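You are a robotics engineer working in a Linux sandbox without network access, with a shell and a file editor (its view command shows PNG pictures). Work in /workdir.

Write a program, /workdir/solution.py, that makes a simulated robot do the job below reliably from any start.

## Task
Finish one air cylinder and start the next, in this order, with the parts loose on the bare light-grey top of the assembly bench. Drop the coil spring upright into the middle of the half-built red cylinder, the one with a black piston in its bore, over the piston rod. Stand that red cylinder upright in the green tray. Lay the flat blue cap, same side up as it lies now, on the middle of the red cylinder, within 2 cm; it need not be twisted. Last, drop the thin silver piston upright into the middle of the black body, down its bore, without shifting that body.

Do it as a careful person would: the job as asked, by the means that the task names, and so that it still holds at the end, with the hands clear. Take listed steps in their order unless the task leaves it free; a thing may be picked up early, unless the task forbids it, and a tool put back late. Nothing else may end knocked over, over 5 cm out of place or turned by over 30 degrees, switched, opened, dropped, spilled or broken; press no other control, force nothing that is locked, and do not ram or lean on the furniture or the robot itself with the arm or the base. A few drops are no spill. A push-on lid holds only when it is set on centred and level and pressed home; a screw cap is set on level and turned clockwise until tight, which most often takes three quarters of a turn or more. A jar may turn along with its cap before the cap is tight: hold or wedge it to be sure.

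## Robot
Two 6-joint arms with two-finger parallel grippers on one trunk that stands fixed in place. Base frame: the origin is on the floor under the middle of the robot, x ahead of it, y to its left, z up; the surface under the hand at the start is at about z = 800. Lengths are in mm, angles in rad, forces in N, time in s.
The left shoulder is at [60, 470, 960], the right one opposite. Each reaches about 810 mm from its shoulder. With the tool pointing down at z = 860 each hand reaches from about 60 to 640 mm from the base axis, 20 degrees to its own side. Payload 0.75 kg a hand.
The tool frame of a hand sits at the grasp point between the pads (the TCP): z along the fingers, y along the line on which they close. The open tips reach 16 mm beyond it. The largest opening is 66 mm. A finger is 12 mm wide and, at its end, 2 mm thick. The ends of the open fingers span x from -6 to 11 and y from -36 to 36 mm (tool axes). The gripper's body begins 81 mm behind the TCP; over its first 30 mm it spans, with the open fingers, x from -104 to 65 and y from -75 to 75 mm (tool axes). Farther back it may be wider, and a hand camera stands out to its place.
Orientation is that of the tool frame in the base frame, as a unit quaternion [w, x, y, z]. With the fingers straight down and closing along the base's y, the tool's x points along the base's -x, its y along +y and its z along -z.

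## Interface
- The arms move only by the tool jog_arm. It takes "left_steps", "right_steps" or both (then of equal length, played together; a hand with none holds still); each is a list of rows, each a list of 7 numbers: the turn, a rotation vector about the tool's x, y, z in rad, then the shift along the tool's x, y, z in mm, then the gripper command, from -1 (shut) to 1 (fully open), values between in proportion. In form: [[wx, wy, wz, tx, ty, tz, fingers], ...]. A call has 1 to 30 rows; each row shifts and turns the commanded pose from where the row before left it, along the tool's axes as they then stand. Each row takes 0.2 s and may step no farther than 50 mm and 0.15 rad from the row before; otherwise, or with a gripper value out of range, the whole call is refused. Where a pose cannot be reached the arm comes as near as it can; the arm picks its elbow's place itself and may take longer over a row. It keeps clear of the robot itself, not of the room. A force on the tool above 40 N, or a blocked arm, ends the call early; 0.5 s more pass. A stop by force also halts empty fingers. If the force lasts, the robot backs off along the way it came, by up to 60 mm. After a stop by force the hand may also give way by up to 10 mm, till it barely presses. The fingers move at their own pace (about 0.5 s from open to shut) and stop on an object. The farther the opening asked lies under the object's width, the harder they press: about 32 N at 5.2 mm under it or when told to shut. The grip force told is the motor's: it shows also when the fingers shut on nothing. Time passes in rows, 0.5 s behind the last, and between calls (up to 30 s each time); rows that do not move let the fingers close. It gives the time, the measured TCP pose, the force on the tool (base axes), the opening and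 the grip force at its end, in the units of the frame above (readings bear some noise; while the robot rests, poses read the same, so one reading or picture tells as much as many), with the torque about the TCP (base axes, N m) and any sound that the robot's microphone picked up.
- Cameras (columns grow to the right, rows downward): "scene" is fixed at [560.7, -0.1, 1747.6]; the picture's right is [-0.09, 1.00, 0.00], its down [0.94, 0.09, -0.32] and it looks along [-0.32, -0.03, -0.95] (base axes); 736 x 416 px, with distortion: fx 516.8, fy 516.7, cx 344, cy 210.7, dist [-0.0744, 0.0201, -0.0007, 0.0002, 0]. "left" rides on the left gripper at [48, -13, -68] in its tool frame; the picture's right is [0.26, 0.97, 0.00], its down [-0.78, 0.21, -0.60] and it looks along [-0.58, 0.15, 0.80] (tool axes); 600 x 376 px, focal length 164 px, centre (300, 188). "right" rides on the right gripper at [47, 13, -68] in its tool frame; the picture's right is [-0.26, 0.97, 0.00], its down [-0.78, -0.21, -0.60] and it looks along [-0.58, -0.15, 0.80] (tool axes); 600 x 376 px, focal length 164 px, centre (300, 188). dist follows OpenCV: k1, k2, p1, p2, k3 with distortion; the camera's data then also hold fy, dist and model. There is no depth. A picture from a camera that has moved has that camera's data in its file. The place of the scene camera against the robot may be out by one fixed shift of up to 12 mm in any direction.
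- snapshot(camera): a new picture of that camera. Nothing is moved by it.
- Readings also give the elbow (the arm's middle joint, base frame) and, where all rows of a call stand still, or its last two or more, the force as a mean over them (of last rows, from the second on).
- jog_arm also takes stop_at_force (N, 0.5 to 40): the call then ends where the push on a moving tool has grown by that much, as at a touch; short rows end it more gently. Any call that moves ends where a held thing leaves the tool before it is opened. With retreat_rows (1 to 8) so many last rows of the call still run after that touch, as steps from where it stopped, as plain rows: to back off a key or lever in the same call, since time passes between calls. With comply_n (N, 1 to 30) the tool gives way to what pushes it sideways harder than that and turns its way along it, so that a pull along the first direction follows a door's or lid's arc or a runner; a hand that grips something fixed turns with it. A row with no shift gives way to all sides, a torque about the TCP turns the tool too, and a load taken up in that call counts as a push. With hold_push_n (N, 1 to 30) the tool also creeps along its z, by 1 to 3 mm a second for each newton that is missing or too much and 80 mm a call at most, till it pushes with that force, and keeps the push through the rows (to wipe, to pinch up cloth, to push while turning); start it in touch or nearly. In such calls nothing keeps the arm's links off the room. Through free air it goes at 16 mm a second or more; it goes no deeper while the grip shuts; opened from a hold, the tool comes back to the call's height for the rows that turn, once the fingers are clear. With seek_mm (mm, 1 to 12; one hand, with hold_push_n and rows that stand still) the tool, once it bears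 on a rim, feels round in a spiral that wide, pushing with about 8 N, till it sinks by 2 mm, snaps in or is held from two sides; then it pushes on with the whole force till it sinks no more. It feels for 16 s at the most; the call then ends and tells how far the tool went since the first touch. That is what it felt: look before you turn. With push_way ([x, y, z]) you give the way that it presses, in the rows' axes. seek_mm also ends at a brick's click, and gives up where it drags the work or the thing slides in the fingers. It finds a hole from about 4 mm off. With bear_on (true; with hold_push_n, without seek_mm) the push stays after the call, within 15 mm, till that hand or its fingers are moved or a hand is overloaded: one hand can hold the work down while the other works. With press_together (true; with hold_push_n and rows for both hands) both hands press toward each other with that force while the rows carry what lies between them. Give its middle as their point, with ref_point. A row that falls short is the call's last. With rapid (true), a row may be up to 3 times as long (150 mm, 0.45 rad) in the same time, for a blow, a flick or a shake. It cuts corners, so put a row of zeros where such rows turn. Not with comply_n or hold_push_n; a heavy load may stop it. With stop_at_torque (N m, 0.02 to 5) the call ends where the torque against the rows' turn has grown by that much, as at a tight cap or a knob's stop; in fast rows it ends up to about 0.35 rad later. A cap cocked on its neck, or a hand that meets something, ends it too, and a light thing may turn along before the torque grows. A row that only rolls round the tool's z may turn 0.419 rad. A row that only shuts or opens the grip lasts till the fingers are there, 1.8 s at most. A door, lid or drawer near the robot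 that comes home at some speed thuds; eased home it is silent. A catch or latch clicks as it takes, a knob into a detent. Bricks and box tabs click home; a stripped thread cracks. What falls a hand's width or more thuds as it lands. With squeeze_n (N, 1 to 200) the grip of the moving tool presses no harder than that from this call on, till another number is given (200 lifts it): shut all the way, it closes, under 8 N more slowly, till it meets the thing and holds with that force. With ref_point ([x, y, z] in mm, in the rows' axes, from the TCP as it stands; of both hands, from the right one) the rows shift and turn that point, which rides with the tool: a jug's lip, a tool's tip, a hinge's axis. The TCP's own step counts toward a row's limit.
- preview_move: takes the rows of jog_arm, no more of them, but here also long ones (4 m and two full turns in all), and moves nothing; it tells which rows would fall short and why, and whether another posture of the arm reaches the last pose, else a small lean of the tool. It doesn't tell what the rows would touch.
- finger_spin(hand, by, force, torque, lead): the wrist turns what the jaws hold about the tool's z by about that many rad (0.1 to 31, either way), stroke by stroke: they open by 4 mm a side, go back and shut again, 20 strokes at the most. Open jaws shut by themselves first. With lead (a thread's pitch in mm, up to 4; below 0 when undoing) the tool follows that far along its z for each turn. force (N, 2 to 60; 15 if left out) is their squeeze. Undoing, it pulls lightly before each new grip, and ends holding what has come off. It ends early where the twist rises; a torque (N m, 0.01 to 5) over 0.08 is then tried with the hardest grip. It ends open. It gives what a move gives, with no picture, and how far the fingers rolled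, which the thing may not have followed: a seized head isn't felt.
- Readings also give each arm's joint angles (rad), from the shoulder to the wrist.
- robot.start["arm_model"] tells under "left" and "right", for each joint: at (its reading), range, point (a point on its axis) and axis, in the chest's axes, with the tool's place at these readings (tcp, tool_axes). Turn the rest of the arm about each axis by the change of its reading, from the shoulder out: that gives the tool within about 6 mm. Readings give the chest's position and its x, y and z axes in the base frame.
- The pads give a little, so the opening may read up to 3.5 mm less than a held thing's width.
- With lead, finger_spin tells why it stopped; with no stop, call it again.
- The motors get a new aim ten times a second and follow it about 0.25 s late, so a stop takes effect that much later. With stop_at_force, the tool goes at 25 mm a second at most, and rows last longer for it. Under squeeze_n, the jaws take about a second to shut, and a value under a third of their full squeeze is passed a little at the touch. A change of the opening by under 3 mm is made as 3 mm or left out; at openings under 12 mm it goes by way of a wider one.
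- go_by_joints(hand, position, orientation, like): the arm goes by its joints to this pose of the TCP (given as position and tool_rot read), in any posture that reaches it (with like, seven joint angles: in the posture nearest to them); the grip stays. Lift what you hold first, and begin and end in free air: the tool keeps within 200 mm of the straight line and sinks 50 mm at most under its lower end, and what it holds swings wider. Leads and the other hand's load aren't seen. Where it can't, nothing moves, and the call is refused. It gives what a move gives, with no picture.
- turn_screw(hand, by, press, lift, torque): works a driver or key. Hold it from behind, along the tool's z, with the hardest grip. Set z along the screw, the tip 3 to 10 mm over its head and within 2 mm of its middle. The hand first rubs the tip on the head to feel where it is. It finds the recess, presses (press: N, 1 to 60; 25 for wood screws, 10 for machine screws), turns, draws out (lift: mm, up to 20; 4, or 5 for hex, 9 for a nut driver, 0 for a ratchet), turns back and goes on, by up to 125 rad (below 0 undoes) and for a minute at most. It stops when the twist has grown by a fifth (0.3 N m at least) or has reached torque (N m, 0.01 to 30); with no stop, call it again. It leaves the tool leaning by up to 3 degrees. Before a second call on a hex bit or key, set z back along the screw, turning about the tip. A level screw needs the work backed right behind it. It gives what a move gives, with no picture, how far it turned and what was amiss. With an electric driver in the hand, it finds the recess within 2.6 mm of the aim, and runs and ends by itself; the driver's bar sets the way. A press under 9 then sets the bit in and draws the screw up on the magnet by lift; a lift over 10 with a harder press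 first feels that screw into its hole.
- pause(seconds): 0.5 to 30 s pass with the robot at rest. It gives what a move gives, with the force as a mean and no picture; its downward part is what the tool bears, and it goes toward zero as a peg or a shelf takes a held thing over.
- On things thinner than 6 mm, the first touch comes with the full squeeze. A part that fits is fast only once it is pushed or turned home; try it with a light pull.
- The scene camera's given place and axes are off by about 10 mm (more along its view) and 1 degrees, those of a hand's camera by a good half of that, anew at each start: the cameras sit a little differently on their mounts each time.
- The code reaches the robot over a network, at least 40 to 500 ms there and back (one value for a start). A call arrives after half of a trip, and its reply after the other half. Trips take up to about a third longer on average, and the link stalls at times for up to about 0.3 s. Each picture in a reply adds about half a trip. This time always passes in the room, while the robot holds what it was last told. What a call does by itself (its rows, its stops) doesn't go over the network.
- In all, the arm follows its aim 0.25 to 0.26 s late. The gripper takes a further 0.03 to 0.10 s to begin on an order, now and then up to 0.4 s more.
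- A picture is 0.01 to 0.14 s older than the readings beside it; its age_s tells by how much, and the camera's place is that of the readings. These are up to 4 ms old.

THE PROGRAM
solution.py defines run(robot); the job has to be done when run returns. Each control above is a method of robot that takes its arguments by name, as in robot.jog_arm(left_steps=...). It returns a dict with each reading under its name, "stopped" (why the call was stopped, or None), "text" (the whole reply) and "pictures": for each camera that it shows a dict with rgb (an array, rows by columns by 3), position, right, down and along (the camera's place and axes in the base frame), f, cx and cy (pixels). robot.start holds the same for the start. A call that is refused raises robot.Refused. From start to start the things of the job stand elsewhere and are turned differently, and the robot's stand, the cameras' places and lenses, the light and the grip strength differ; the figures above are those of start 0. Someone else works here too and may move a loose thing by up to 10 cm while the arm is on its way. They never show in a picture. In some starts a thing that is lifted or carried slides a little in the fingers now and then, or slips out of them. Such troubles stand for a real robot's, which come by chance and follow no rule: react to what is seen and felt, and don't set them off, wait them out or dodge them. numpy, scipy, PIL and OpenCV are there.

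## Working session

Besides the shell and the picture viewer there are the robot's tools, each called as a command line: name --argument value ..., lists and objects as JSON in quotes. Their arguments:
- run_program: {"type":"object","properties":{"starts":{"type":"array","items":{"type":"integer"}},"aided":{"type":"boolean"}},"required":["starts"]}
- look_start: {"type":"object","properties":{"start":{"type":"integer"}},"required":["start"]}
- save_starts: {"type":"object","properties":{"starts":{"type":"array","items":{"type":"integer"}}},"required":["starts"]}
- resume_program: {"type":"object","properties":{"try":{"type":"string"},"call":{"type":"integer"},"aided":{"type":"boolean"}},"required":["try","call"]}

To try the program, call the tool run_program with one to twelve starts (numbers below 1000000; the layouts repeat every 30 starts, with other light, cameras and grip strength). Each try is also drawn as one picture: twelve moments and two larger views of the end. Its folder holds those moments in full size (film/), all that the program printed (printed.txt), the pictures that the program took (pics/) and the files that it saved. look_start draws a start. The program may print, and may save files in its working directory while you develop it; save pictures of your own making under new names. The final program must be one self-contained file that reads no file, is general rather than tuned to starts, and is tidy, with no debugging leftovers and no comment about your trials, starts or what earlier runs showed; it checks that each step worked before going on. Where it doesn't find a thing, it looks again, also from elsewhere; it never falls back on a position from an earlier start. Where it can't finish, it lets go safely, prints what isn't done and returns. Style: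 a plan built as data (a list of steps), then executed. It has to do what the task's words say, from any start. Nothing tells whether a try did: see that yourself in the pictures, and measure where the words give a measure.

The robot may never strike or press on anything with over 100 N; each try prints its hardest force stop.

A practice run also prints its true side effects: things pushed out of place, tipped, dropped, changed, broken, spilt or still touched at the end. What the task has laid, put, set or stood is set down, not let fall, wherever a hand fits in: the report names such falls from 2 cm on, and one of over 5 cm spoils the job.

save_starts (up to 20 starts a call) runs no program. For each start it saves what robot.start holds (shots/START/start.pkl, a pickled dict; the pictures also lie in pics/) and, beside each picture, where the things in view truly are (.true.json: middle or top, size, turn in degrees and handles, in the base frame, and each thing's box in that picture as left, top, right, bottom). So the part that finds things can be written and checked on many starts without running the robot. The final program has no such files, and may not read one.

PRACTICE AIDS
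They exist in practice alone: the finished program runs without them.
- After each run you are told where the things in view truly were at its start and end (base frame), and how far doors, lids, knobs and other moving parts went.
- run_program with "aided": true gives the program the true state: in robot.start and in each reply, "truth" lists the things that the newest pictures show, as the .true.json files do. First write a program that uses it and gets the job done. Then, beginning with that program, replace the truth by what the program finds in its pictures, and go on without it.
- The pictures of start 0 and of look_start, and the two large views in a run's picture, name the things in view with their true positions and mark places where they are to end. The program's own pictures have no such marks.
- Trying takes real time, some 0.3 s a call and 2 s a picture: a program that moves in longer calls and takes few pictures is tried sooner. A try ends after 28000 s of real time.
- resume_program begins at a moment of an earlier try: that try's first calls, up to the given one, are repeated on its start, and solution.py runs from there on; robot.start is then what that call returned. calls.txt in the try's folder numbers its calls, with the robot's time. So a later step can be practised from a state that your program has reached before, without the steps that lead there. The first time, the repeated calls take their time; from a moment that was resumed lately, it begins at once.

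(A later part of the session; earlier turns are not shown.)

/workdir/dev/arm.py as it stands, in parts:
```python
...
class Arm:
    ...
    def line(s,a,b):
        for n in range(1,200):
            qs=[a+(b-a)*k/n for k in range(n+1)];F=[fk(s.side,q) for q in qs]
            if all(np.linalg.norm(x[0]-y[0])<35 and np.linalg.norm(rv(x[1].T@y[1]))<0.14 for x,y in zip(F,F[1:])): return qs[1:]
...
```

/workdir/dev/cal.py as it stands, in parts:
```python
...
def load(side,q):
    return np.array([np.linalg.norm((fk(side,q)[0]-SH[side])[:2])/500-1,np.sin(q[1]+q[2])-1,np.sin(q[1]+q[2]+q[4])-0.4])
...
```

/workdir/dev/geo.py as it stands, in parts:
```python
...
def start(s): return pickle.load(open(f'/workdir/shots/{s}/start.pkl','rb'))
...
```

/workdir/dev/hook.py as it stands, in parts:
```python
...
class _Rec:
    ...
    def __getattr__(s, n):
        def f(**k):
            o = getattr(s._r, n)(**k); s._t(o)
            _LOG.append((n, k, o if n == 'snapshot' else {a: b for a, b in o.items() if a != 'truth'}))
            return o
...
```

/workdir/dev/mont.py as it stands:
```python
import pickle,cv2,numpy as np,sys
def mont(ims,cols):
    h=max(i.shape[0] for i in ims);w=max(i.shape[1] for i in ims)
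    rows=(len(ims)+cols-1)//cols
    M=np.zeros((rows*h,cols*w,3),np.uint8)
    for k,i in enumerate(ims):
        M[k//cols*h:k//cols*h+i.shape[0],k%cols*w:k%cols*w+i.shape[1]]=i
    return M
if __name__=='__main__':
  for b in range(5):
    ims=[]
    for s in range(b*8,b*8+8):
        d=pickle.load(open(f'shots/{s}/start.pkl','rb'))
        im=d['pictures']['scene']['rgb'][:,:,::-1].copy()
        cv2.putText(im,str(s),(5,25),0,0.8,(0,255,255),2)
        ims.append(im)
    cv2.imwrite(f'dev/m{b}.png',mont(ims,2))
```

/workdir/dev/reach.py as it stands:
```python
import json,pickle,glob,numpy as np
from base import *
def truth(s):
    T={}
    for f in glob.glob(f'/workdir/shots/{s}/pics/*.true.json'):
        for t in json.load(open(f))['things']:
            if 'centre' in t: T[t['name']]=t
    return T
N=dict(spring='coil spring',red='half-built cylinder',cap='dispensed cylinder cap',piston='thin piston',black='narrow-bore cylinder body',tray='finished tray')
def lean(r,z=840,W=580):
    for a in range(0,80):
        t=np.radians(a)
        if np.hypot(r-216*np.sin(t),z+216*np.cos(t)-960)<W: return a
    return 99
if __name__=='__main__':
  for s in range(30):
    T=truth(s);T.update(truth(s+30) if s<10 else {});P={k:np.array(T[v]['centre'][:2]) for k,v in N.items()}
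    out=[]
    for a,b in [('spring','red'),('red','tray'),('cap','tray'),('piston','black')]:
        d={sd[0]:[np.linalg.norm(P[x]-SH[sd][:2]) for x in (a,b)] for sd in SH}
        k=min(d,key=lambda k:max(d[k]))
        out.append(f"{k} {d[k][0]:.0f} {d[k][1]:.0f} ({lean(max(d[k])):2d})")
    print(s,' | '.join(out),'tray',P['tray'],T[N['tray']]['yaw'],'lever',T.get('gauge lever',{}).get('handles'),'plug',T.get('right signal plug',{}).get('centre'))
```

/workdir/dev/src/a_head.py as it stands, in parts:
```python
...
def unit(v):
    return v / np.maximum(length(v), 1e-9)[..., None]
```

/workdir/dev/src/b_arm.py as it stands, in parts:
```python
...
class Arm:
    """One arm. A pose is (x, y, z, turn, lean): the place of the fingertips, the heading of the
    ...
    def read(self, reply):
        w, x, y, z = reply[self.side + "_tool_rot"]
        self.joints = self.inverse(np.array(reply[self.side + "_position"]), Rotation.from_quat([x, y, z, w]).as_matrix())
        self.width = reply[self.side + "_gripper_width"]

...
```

View /workdir/dev/a.png

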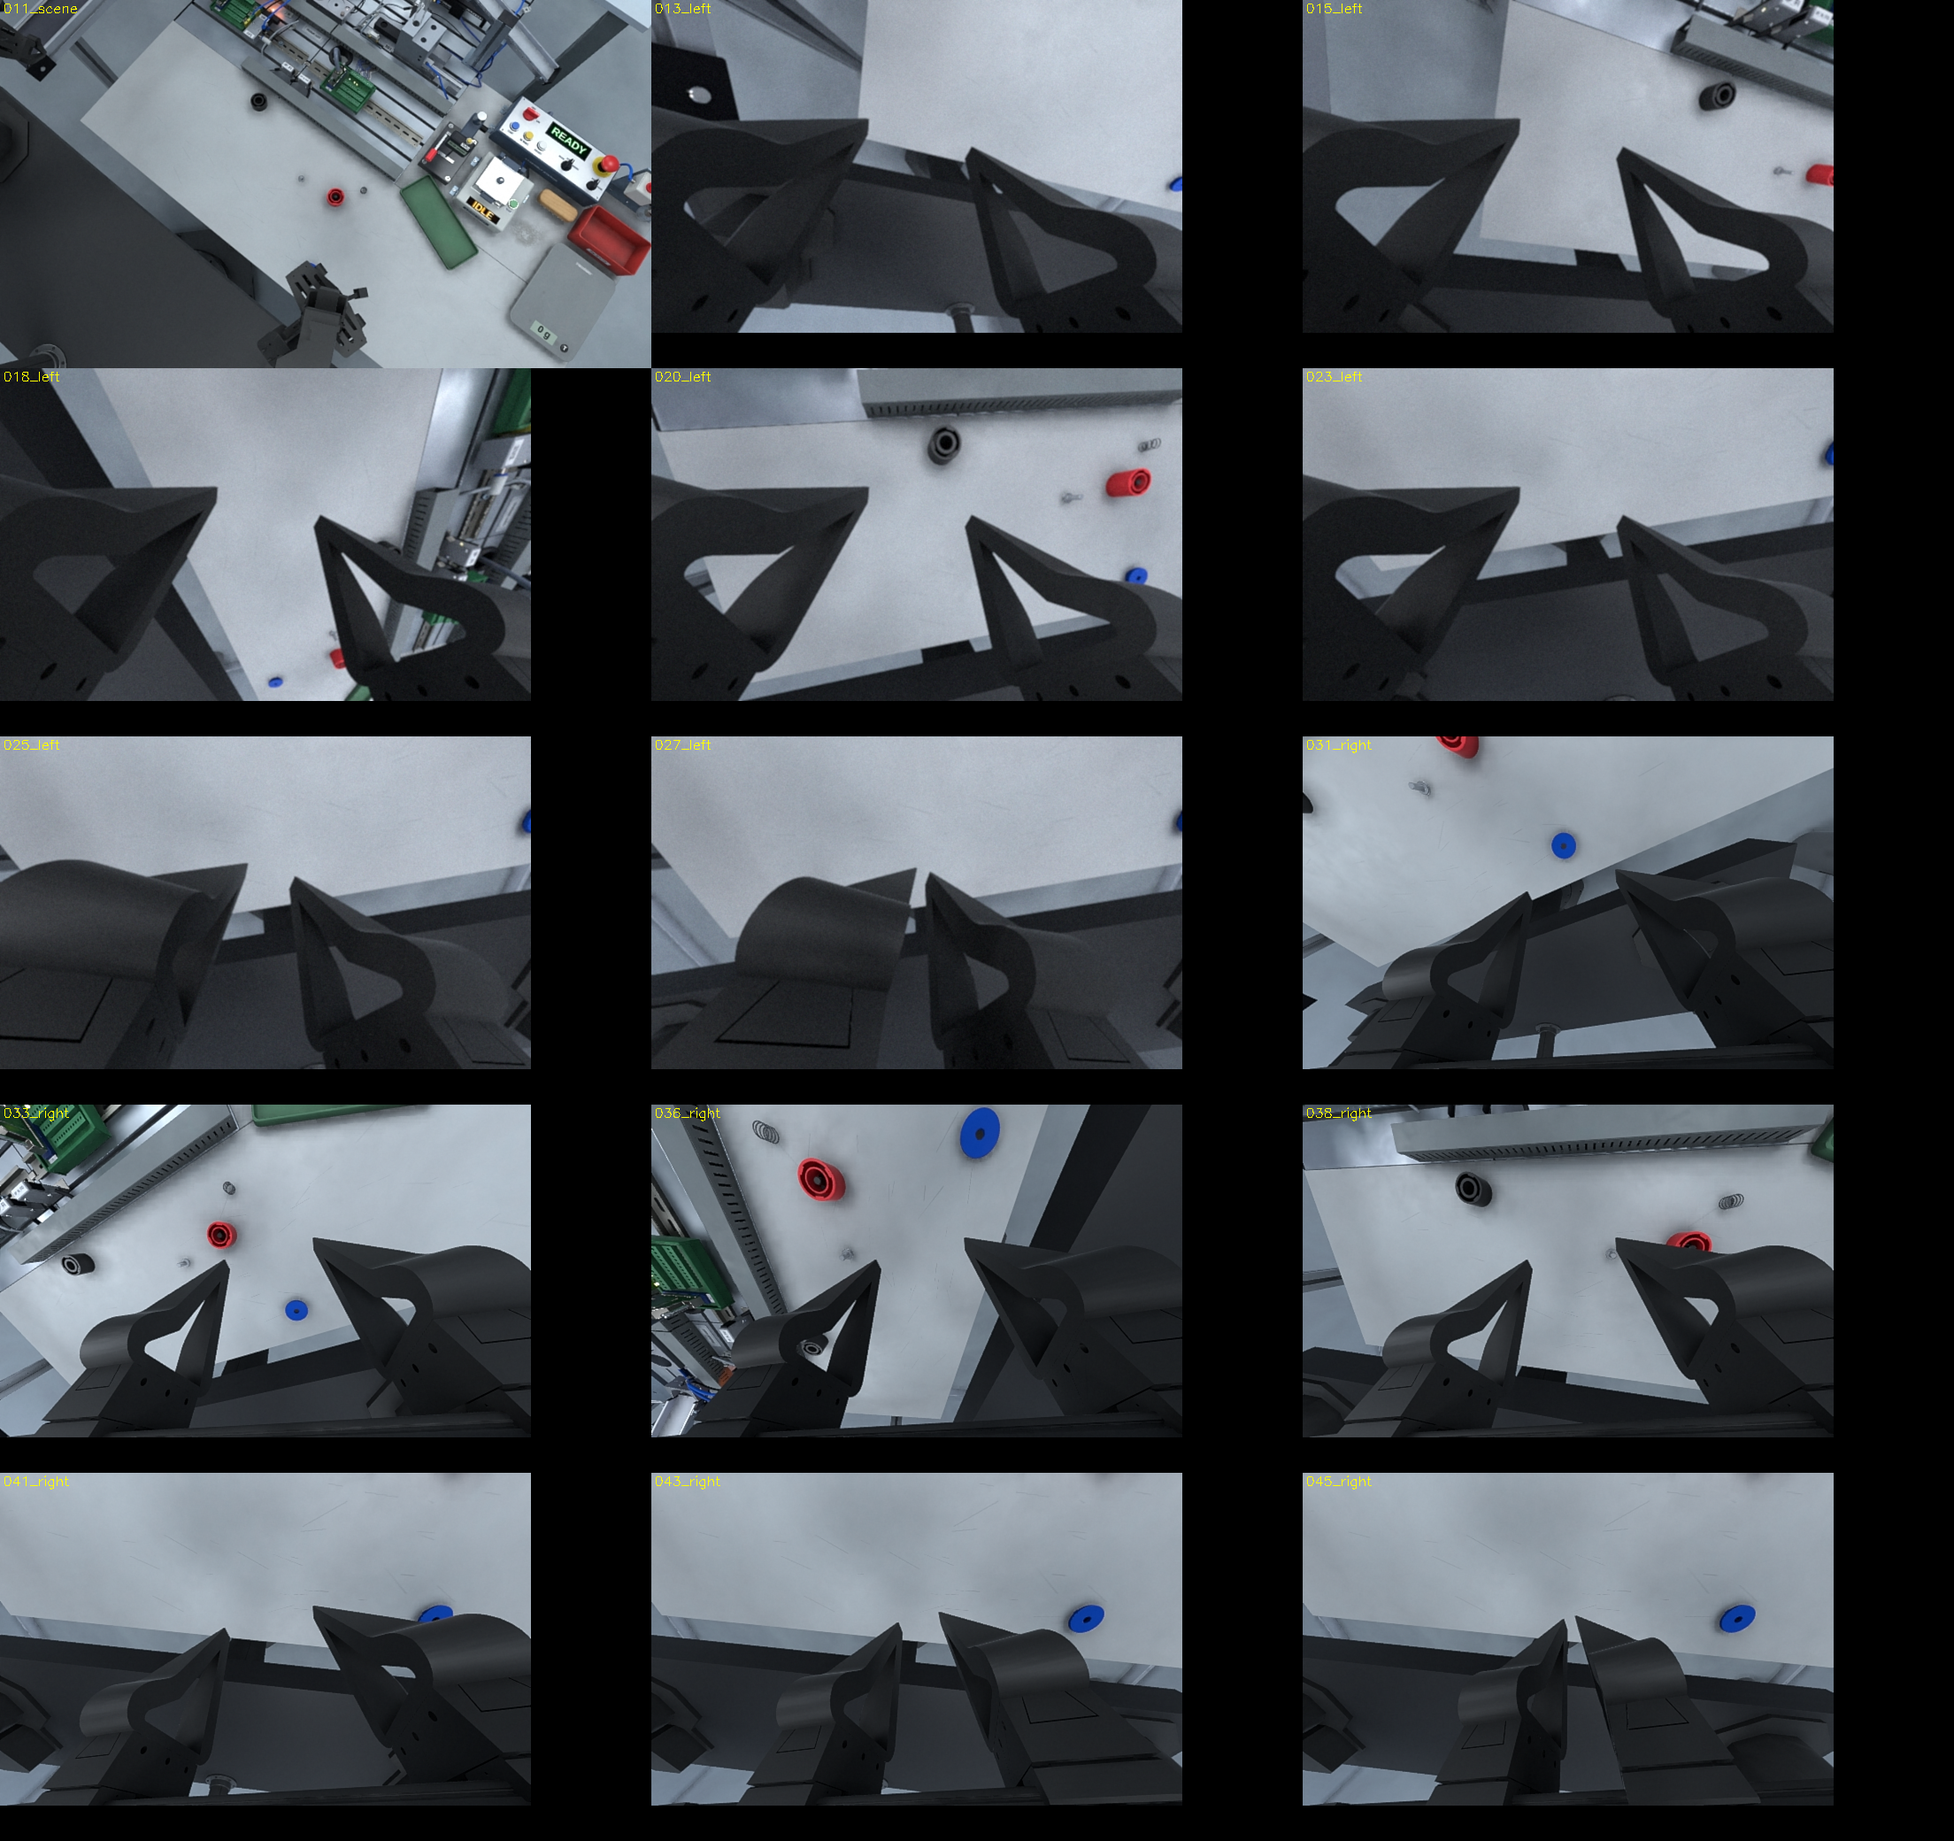

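```bash
cd /workdir/dev; cat > src/c_vision.py <<'E'
# ---------------------------------------------------------------- pictures

def sample(image, pixels, order=1, outside=0.0):
    return ndimage.map_coordinates(image, [pixels[..., 1], pixels[..., 0]], order=order, cval=outside)


class Lens:
    """A pinhole camera at a place, with its right, down and forward axes as columns."""

    def __init__(self, picture, place, axes):
        self.f, self.centre = picture["f"], np.array([picture["cx"], picture["cy"]]) - 0.5
        self.place, self.axes = place, axes

    def pixels(self, points):
        seen = (points - self.place) @ self.axes
        return self.f * seen[..., :2] / np.maximum(seen[..., 2:], 1.0) + self.centre

    def rays(self, pixels):
        flat = (np.asarray(pixels) - self.centre) / self.f
        return unit(np.concatenate([flat, np.ones_like(flat[..., :1])], -1) @ self.axes.T)

    def on_level(self, pixels, height):
        rays = self.rays(pixels)
        return self.place + rays * (height - self.place[2]) / np.minimum(rays[..., 2:], -0.01)

    def edges(self, points, along, outward):
        """Pixels of points on edges, and the edges' outward normals in the picture."""
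        pixels = self.pixels(points)
        normals = unit(self.pixels(points + 0.1 * along) - pixels)[..., ::-1] * [1, -1]
        side = np.sum(normals * (self.pixels(points + 0.1 * outward) - pixels), -1)
        return pixels, normals * np.sign(side)[..., None]


def find_edges(image, hidden, pixels, normals, span):
    """The steepest rise of brightness along each normal: its pixel, and whether it is in view and is an edge."""
    steps = np.arange(-span - 1, span + 1.01, 0.25)
    lines = pixels[:, None] + steps[:, None] * normals[:, None]
    visible = sample(hidden, lines, 0, 1).max(1) == 0
    profile = sample(image, lines)
    slope = 4 * ndimage.gaussian_filter1d(profile, 2.5, order=1, mode="nearest")
    rows, peak = np.arange(len(pixels)), slope[:, 4:-4].argmax(1) + 4
    before, at, after = (slope[rows, peak + k] for k in (-1, 0, 1))
    found = visible & (at > before) & (at >= after) & (at > 0.12 * profile[rows, peak] + 0.002)
    offset = steps[peak] + np.clip(0.125 * (before - after) / (before - 2 * at + after - 1e-9), -0.25, 0.25)
    return pixels + offset[:, None] * normals, visible, found


def fit_outline(lens, image, hidden, outline, start, spread, spans):
    """Shift a dark shape till its outline lies on the picture's edges.

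    outline(place) gives points, tangents and outward normals. Returns the place, the share of
    the outline that is in view, and the share of that which lies on an edge."""
    place = np.array(start, float)
    for span in spans:
        points, along, outward = outline(place)
        pixels, normals = lens.edges(points, along, outward)
        edges, visible, found = find_edges(image, hidden, pixels, normals, span)
        slope = np.stack([np.sum((lens.pixels(points + 0.1 * d) - pixels) * normals, 1) / 0.1 for d in np.eye(3)], 1)
        gap, move = np.sum((edges - pixels) * normals, 1), np.zeros(3)
        for scale in (span, span / 2, span / 4, span / 4):
            weighted = slope.T * found / (1 + ((gap - slope @ move) / scale) ** 2)
            prior = np.diag(1.0 / np.square(spread))
            move = np.linalg.solve(weighted @ slope + prior, weighted @ gap + prior @ (start - place))
        place += move
    matched = found & (np.abs(gap - slope @ move) < 0.6)
    return place, visible.mean(), matched.sum() / max(visible.sum(), 1)


E
cat > load.py <<'E'
import glob,pickle,numpy as np,cv2,sys
np.set_printoptions(precision=2,suppress=True,linewidth=190)
def note(*a): pass
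for f in sorted(glob.glob('/workdir/dev/src/*.py')): exec(compile(open(f).read(),f,'exec'))
from reach import N
from mont import mont
class Fake:
    def __init__(s,st): s.start=st
def log(run): return pickle.load(open(f'/workdir/runs/{run}/log.pkl','rb'))
def shot(s): return pickle.load(open(f'/workdir/shots/{s}/start.pkl','rb'))
E
cat > f1.py <<'E'
from load import *
def model(m,w=65.9):
    h,a,b,c,t,e=m;P=[];T=[];O=[]
    for s in(-1,1):
        y=s*w/2
        for p,d,o,ts in [((0,y,0),(1,0,e),(0,-s,1),np.linspace(-3.5,3.5,12)),((-h,y,0),(-a,0,-1),(-1,-s,0),np.linspace(4,28,12)),((h,y+s*t,0),(b,s*c,-1),(1,0,1),np.linspace(3,28,12))]:
            P+=list(np.array(p)+ts[:,None]*np.array(d));T+=[unit(np.array(d,float))]*len(ts);O+=[o]*len(ts)
    return np.array(P),np.array(T),np.array(O,float)
m=np.array([5,0.15,0.15,0.4,2,0])
D=[]
for s in range(40):
    st=shot(s)
    for side in('left','right'):
        D.append([s,Arm(Fake(st),side),st['pictures'][side],None])
for it in range(4):
  obs=[];ims=[]
  for d in D:
    s,a,p,x=d;g=p['rgb'].mean(2)/255;lens=Lens(p,*a.lens(a.errors));P,T,O=model(m)
    if x is None or it==2:
        G=np.stack(np.meshgrid(np.arange(-16,16.1,1),np.arange(-16,16.1,1),np.arange(-18,18.1,1.5)),-1).reshape(-1,1,3)
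        px,nr=lens.edges(P[::3]+G,T[::3],O[::3]);gs=np.clip(cv2.GaussianBlur(g,(0,0),1),0.2,0.4)
        x=G[(sample(gs,px+2*nr)-sample(gs,px-2*nr)).mean(1).argmax(),0]
    x,v,q=fit_outline(lens,g**2.2,np.zeros(g.shape,np.uint8),lambda c:(P+c,T,O),x,[10,10,10],[4,2,1.5] if it<2 else [2,1.5]);d[3]=x
    px,nr=lens.edges(P+x,T,O);e,_,ok=find_edges(g**2.2,np.zeros(g.shape,np.uint8),px,nr,4 if it<2 else 1.5)
    obs.append((lens,x,e,nr,ok,q))
    im=cv2.resize(p['rgb'][100:260,170:430,::-1],None,fx=2,fy=2)
    for u in px: cv2.circle(im,tuple(((u-[170,100]+0.5)*2-0.5).round().astype(int).tolist()),1,(0,255,255),-1)
    ims.append(im)
  def f(m):
    P=model(m)[0];out=[]
    for lens,x,e,nr,ok,q in obs:
        px=lens.pixels(P+x);r=((px-e)*nr).sum(1)[ok];J=np.stack([((lens.pixels(P+x+0.1*d)-px)*nr).sum(1)[ok] for d in np.eye(3)],1)
        if q>(0.85 if it>1 else 0): out.append(r-J@np.linalg.lstsq(J,r,rcond=None)[0])
    return np.concatenate(out)
  r=least_squares(f,m,loss='cauchy',f_scale=0.4);m=r.x;X=np.array([o[1] for o in obs]);Q=np.array([o[5] for o in obs])
  print(m.round(3).tolist(),np.median(np.abs(r.fun)),X.mean(0),X.std(0),np.sort(Q)[[0,5,10,20,40]])
C=np.array([o[0].place-o[1] for o in obs])[Q>0.8]; C[:,1]*=np.array([d[1].sign for d in D])[Q>0.8];print(C.mean(0),C.std(0),C.min(0),C.max(0),X[Q>0.8].std(0))
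cv2.imwrite('a.png',mont([ims[i] for i in np.argsort(Q)[[0,1,2,3,10,20,30,40,50]]],3))
E
time python f1.py
```

```text
[4.995, 0.193, 0.195, 0.447, 1.456, -0.012] 0.33260971758758096 [ 4.19 -0.69 -0.13] [5.39 4.08 5.16] [0.44 0.51 0.53 0.56 0.58]
[4.955, 0.2, 0.197, 0.455, 1.507, -0.009] 0.3435040551505566 [ 3.79 -0.69 -0.27] [5.37 4.08 5.14] [0.32 0.47 0.57 0.68 0.81]
[4.988, 0.198, 0.197, 0.452, 1.283, -0.006] 0.20878180795483997 [ 3.85 -0.7  -0.54] [5.35 4.07 5.1 ] [0.26 0.56 0.6  0.68 0.78]
[4.987, 0.198, 0.201, 0.444, 1.303, -0.009] 0.20913274588645636 [ 3.86 -0.71 -0.42] [5.35 4.07 5.13] [0.36 0.56 0.6  0.67 0.81]
[ 44.18  10.84 -83.97] [4.98 3.26 5.32] [ 33.66   3.72 -93.53] [ 54.49  19.41 -71.99] [5.24 3.87 5.4 ]
real	0m21.590s
user	0m20.187s
sys	0m2.378s
```

View /workdir/dev/a.png

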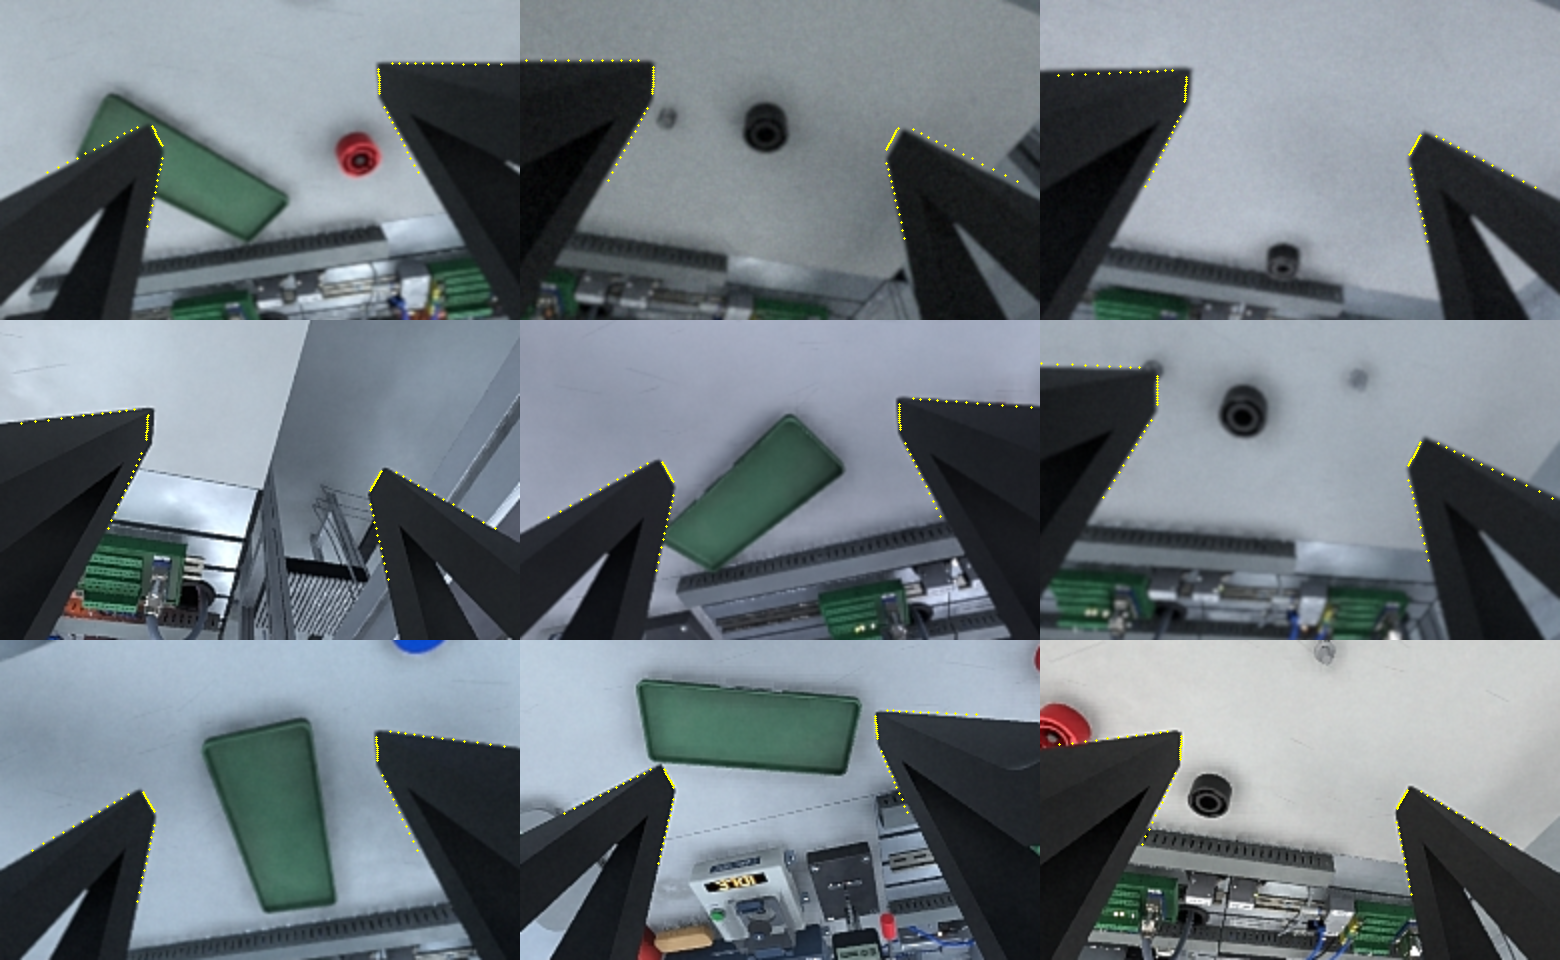

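```bash
cd /workdir/dev; cat > f2.py <<'E'
from load import *
def model(m,w=65.9):
    h,a,b,c,t,e=m;P=[];T=[];O=[]
    for s in(-1,1):
        y=s*w/2
        for p,d,o,ts in [((0,y,0),(1,0,0),(0,-s,1),np.linspace(-3.5,3.5,12)),((-h,y,0),(-a,s*e,-1),(-1,-s,0),np.linspace(4,50,24)),((h,y+s*t,0),(b,s*c,-1),(1,0,1),np.linspace(3,30,16))]:
            P+=list(np.array(p)+ts[:,None]*np.array(d));T+=[unit(np.array(d,float))]*len(ts);O+=[o]*len(ts)
    return np.array(P),np.array(T),np.array(O,float)
m=np.array([5,0.2,0.2,0.445,1.3,0])
D=[]
for s in range(40):
    st=shot(s)
    for side in('left','right'):
        D.append([s,Arm(Fake(st),side),st['pictures'][side],None])
def L(a,p,x):
    e=np.zeros(15);e[6:12]=x[:6];l=Lens(p,*a.lens(e));l.f*=1+x[6];return l
SP=np.array([10,10,10,.05,.05,.05,float(sys.argv[1])])
for it in range(5):
  obs=[];ims=[];R=[]
  for d in D:
    s,a,p,x=d;g=p['rgb'].mean(2)/255;P,T,O=model(m)
    if x is None:
        lens=Lens(p,*a.lens(a.errors))
        G=np.stack(np.meshgrid(np.arange(-16,16.1,1),np.arange(-16,16.1,1),np.arange(-18,18.1,1.5)),-1).reshape(-1,1,3)
        px,nr=lens.edges(P[::3]+G,T[::3],O[::3]);gs=np.clip(cv2.GaussianBlur(g,(0,0),1),0.2,0.4)
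        x=np.r_[-G[(sample(gs,px+2*nr)-sample(gs,px-2*nr)).mean(1).argmax(),0],0,0,0,0]
    for span in ([5,3,2] if it<2 else [2]):
        px,nr=L(a,p,x).edges(P,T,O);e,_,ok=find_edges(g**2.2,np.zeros(g.shape,np.uint8),px,nr,span)
        r=least_squares(lambda x:np.r_[((L(a,p,x).pixels(P)-e)*nr).sum(1)[ok],0.3*x/SP],x,loss='cauchy',f_scale=span/5,x_scale=SP);x=r.x
    d[3]=x;res=r.fun[:-7];R.append(res)
    J=np.stack([((L(a,p,x+1e-3*dd*SP).pixels(P)-L(a,p,x).pixels(P))*nr).sum(1)[ok] for dd in np.eye(7)[:6]],1)
    obs.append((L(a,p,x),x,e,nr,ok,(np.abs(res)<0.4).sum()/len(P),J,np.abs(res)<0.8))
  def f(m):
    P=model(m)[0];out=[]
    for lens,x,e,nr,ok,q,J,g in obs:
        r=((lens.pixels(P)-e)*nr).sum(1)[ok][g];out.append(r-J[g]@np.linalg.lstsq(J[g],r,rcond=None)[0])
    return np.concatenate(out)
  r=least_squares(f,m,loss='cauchy',f_scale=0.4);m=r.x;X=np.array([o[1] for o in obs]);Q=np.array([o[5] for o in obs]);X[:,3:6]*=57.3
  print(m.round(3).tolist(),np.median(np.abs(np.concatenate(R))),X[Q>0.8].mean(0),X[Q>0.8].std(0),np.sort(Q)[[0,5,10,20,40]])
for k in (0,1): print(X[k::2][Q[k::2]>0.8].mean(0),X[k::2][Q[k::2]>0.8].std(0))
for i in (0,1,16,17,30,31,42,43): print(D[i][0],X[i],Q[i])
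print(np.mean([r for r in R[::2] if len(r)==104 and np.abs(r).max()<1],0))
E
time python f2.py 0.0001;  python f2.py 0.05 | head -7
```

```text
[5.0, 0.272, 0.214, 0.464, 1.449, 0.057] 0.1671280781966953 [-9.13 -0.07  2.63  1.18  0.29  0.03 -0.  ] [2.54 5.15 4.07 0.61 1.78 0.52 0.  ] [0.6  0.68 0.7  0.74 0.79]
[4.878, 0.335, 0.224, 0.414, 2.5, 0.093] 0.11406835615544086 [-2.71  0.54  0.85 -0.61  0.12  0.03 -0.  ] [5.2  3.98 5.17 0.43 1.09 0.46 0.  ] [0.73 0.81 0.82 0.85 0.89]
[4.915, 0.334, 0.221, 0.416, 2.28, 0.093] 0.087125437708325 [-2.44  0.57  0.84 -0.75  0.07  0.02 -0.  ] [5.35 3.9  5.18 0.4  0.37 0.41 0.  ] [0.84 0.87 0.88 0.91 0.94]
[4.906, 0.337, 0.221, 0.418, 2.339, 0.094] 0.087297490374915 [-2.58  0.57  0.77 -0.69  0.07  0.03 -0.  ] [5.35 3.9  5.19 0.4  0.35 0.41 0.  ] [0.85 0.87 0.88 0.91 0.93]
[4.909, 0.335, 0.221, 0.416, 2.314, 0.093] 0.08649938462762119 [-2.54  0.58  0.81 -0.73  0.07  0.03 -0.  ] [5.36 3.9  5.18 0.4  0.35 0.41 0.  ] [0.85 0.87 0.88 0.91 0.93]
[-2.93  1.05  0.64 -0.74 -0.   -0.14  0.  ] [4.97 3.91 4.79 0.4  0.41 0.37 0.  ]
[-2.15  0.11  0.97 -0.71  0.13  0.19 -0.  ] [5.7  3.84 5.54 0.4  0.25 0.38 0.  ]
0 [-3.37 -3.85  3.55 -0.96 -0.16  0.17  0.  ] 0.8461538461538461
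0 [-9.69  4.01  4.83 -1.07  0.09  0.15 -0.  ] 0.9615384615384616
8 [-4.2   1.45  4.84 -0.69 -0.6  -0.31 -0.  ] 0.9423076923076923
8 [-10.67  -3.75   2.41  -0.39  -0.23   0.8   -0.  ] 0.9326923076923077
15 [-7.9  -0.99 -0.76 -0.42  0.55 -0.83  0.  ] 0.9903846153846154
15 [ 10.7    0.63 -13.76   0.22  -0.     0.46  -0.  ] 0.9326923076923077
21 [-0.27 -3.13 -9.31 -1.11  0.02 -0.25 -0.  ] 1.0
21 [-0.27 -1.08 -3.89 -0.7   0.4   0.4  -0.  ] 0.9230769230769231
[-0.09 -0.16 -0.2  -0.2  -0.11 -0.08 -0.03  0.06  0.1   0.12  0.2   0.23 -0.04  0.01 -0.03  0.03 -0.05  0.02  0.03  0.13  0.01 -0.01  0.05  0.07  0.1  -0.08 -0.13 -0.08
  0.12 -0.07  0.3   0.1  -0.28  0.08  0.   -0.12 -0.05 -0.05 -0.08  0.12  0.08 -0.07 -0.06  0.14  0.08 -0.11 -0.01 -0.05 -0.08  0.04  0.03  0.04 -0.01  0.04 -0.03 -0.05
  0.01 -0.   -0.01 -0.06  0.07 -0.03 -0.08 -0.1   0.09  0.06  0.08 -0.03  0.09 -0.03 -0.   -0.05  0.06  0.07 -0.08 -0.02  0.06 -0.01 -0.01  0.07 -0.   -0.    0.01  0.02
  0.01 -0.04  0.09 -0.05  0.01  0.19  0.1  -0.03  0.01 -0.05 -0.03  0.01  0.02  0.01  0.   -0.    0.    0.01  0.    0.06]
[4.721, 0.475, 0.141, 0.475, 2.202, 0.125] 0.14326646234853835 [-8.52  0.64  9.83 -1.27  0.03  0.01 -0.1 ] [3.34 5.81 3.26 0.79 2.02 0.46 0.05] [0.71 0.74 0.75 0.78 0.85]
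[4.839, 0.407, 0.17, 0.421, 1.951, 0.099] 0.09173135263588843 [-9.89  0.61  4.81  1.39  0.04  0.02 -0.07] [5.24 4.21 5.28 0.45 1.22 0.67 0.02] [0.83 0.86 0.88 0.89 0.92]
[4.861, 0.379, 0.189, 0.406, 2.079, 0.094] 0.08248123333032177 [-8.16  0.65  3.15  1.1   0.08  0.03 -0.05] [5.13 3.88 5.29 0.51 0.64 0.47 0.02] [0.8  0.87 0.88 0.9  0.92]
[4.879, 0.36, 0.201, 0.404, 2.121, 0.091] 0.08356626076986824 [-6.45  0.54  2.33  0.61  0.08  0.03 -0.03] [5.19 3.94 5.11 0.52 0.45 0.4  0.01] [0.84 0.86 0.89 0.91 0.93]
[4.892, 0.35, 0.207, 0.403, 2.165, 0.09] 0.08520281913507234 [-5.32  0.53  2.11  0.14  0.08  0.03 -0.03] [5.22 3.91 5.02 0.51 0.36 0.38 0.01] [0.83 0.87 0.88 0.91 0.94]
[-5.57  1.33  1.54  0.21  0.2   0.05 -0.02] [4.86 3.86 4.78 0.47 0.4  0.38 0.01]
[-5.06 -0.26  2.69  0.07 -0.04  0.01 -0.03] [5.54 3.79 5.19 0.53 0.27 0.37 0.01]
real	0m17.195s
user	0m16.648s
sys	0m1.426s
```

```bash
cd /workdir/dev; sed -i 's/SP=np.array(\[10,10,10,.05,.05,.05/SP=np.array([10,10,10,.004,.004,.004/; s/np.eye(7)\[:6\]/np.eye(7)[:3]/; s/m=np.array(\[5,0.2,0.2,0.445,1.3,0\])/m=np.array([4.9,0.335,0.22,0.416,2.3,0.093])/' f2.py; cat >> f2.py <<'E'
# space carving
xs,ys,zs=np.arange(-40,50,1.5),np.arange(-3,60,1.5),np.arange(-78,4,1.5)
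V=np.stack(np.meshgrid(xs,ys,zs,indexing='ij'),-1);cnt=np.zeros(V.shape[:3])
def carve(lens,p,w):
    global cnt
    b=(p['rgb'].mean(2)>125).astype(np.uint8)
    for s in(-1,1): cnt+=sample(b,lens.pixels((V+[0,w/2,0])*[1,s,1]),0)
for d,o in zip(D,obs):
    carve(o[0],d[2],65.9)
    if d[0] in(0,15,21):
        side=d[1].side
        for e in log(f'008_start{d[0]}'):
            if e[0]=='jog_arm': w=e[2][side+'_gripper_width']
            if e[0]=='snapshot' and side in e[2]['pictures']: carve(o[0],e[2]['pictures'][side],w);carve(o[0],e[2]['pictures'][side],w)
S=cnt<2;ims=[]
for k in range(2,40,4):
    im=cv2.resize((S[::-1,k]*255).astype(np.uint8),None,fx=6,fy=6,interpolation=0);im=cv2.cvtColor(im,8)
    for z in range(-70,1,10): u=int((z+78.75)*4);cv2.line(im,(u,0),(u,999),(0,160,0));cv2.putText(im,str(z),(u,355),0,0.35,(0,0,255))
    for x in range(-30,50,10): v=int((xs[-1]+.75-x)*4);cv2.line(im,(0,v),(999,v),(0,160,0));cv2.putText(im,str(x),(0,v),0,0.35,(0,0,255))
    cv2.putText(im,'y=%g'%ys[k],(200,20),0,0.6,(0,255,255));ims.append(im)
cv2.imwrite('a.png',mont(ims,5))
E
python f2.py 0.0001 | head -7; python f2.py 0.0001 >/dev/null
```

```text
[4.91, 0.336, 0.221, 0.414, 2.302, 0.093] 0.08654858567354407 [-2.65  0.59  0.7  -0.65  0.06  0.03  0.  ] [5.33 3.91 5.19 0.4  0.32 0.41 0.  ] [0.82 0.87 0.88 0.91 0.93]
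[4.912, 0.337, 0.22, 0.414, 2.292, 0.093] 0.08627727114658762 [-2.68  0.59  0.71 -0.62  0.06  0.03  0.  ] [5.33 3.91 5.19 0.4  0.31 0.41 0.  ] [0.83 0.86 0.88 0.9  0.93]
[4.912, 0.337, 0.219, 0.415, 2.287, 0.093] 0.0862972392158533 [-2.72  0.59  0.69 -0.59  0.06  0.03  0.  ] [5.33 3.91 5.19 0.4  0.31 0.41 0.  ] [0.84 0.86 0.88 0.91 0.93]
[4.912, 0.338, 0.219, 0.415, 2.286, 0.093] 0.08636498089615767 [-2.77  0.59  0.67 -0.56  0.06  0.03  0.  ] [5.33 3.9  5.19 0.4  0.31 0.4  0.  ] [0.84 0.86 0.88 0.91 0.93]
[4.912, 0.339, 0.218, 0.415, 2.284, 0.094] 0.08631753274252355 [-2.81  0.59  0.65 -0.54  0.06  0.03  0.  ] [5.33 3.91 5.2  0.4  0.31 0.4  0.  ] [0.84 0.86 0.88 0.91 0.93]
[-3.19  1.09  0.48 -0.56  0.01 -0.12  0.  ] [4.94 3.92 4.8  0.4  0.38 0.37 0.  ]
[-2.42  0.1   0.81 -0.52  0.1   0.17  0.  ] [5.67 3.83 5.56 0.4  0.22 0.38 0.  ]
```

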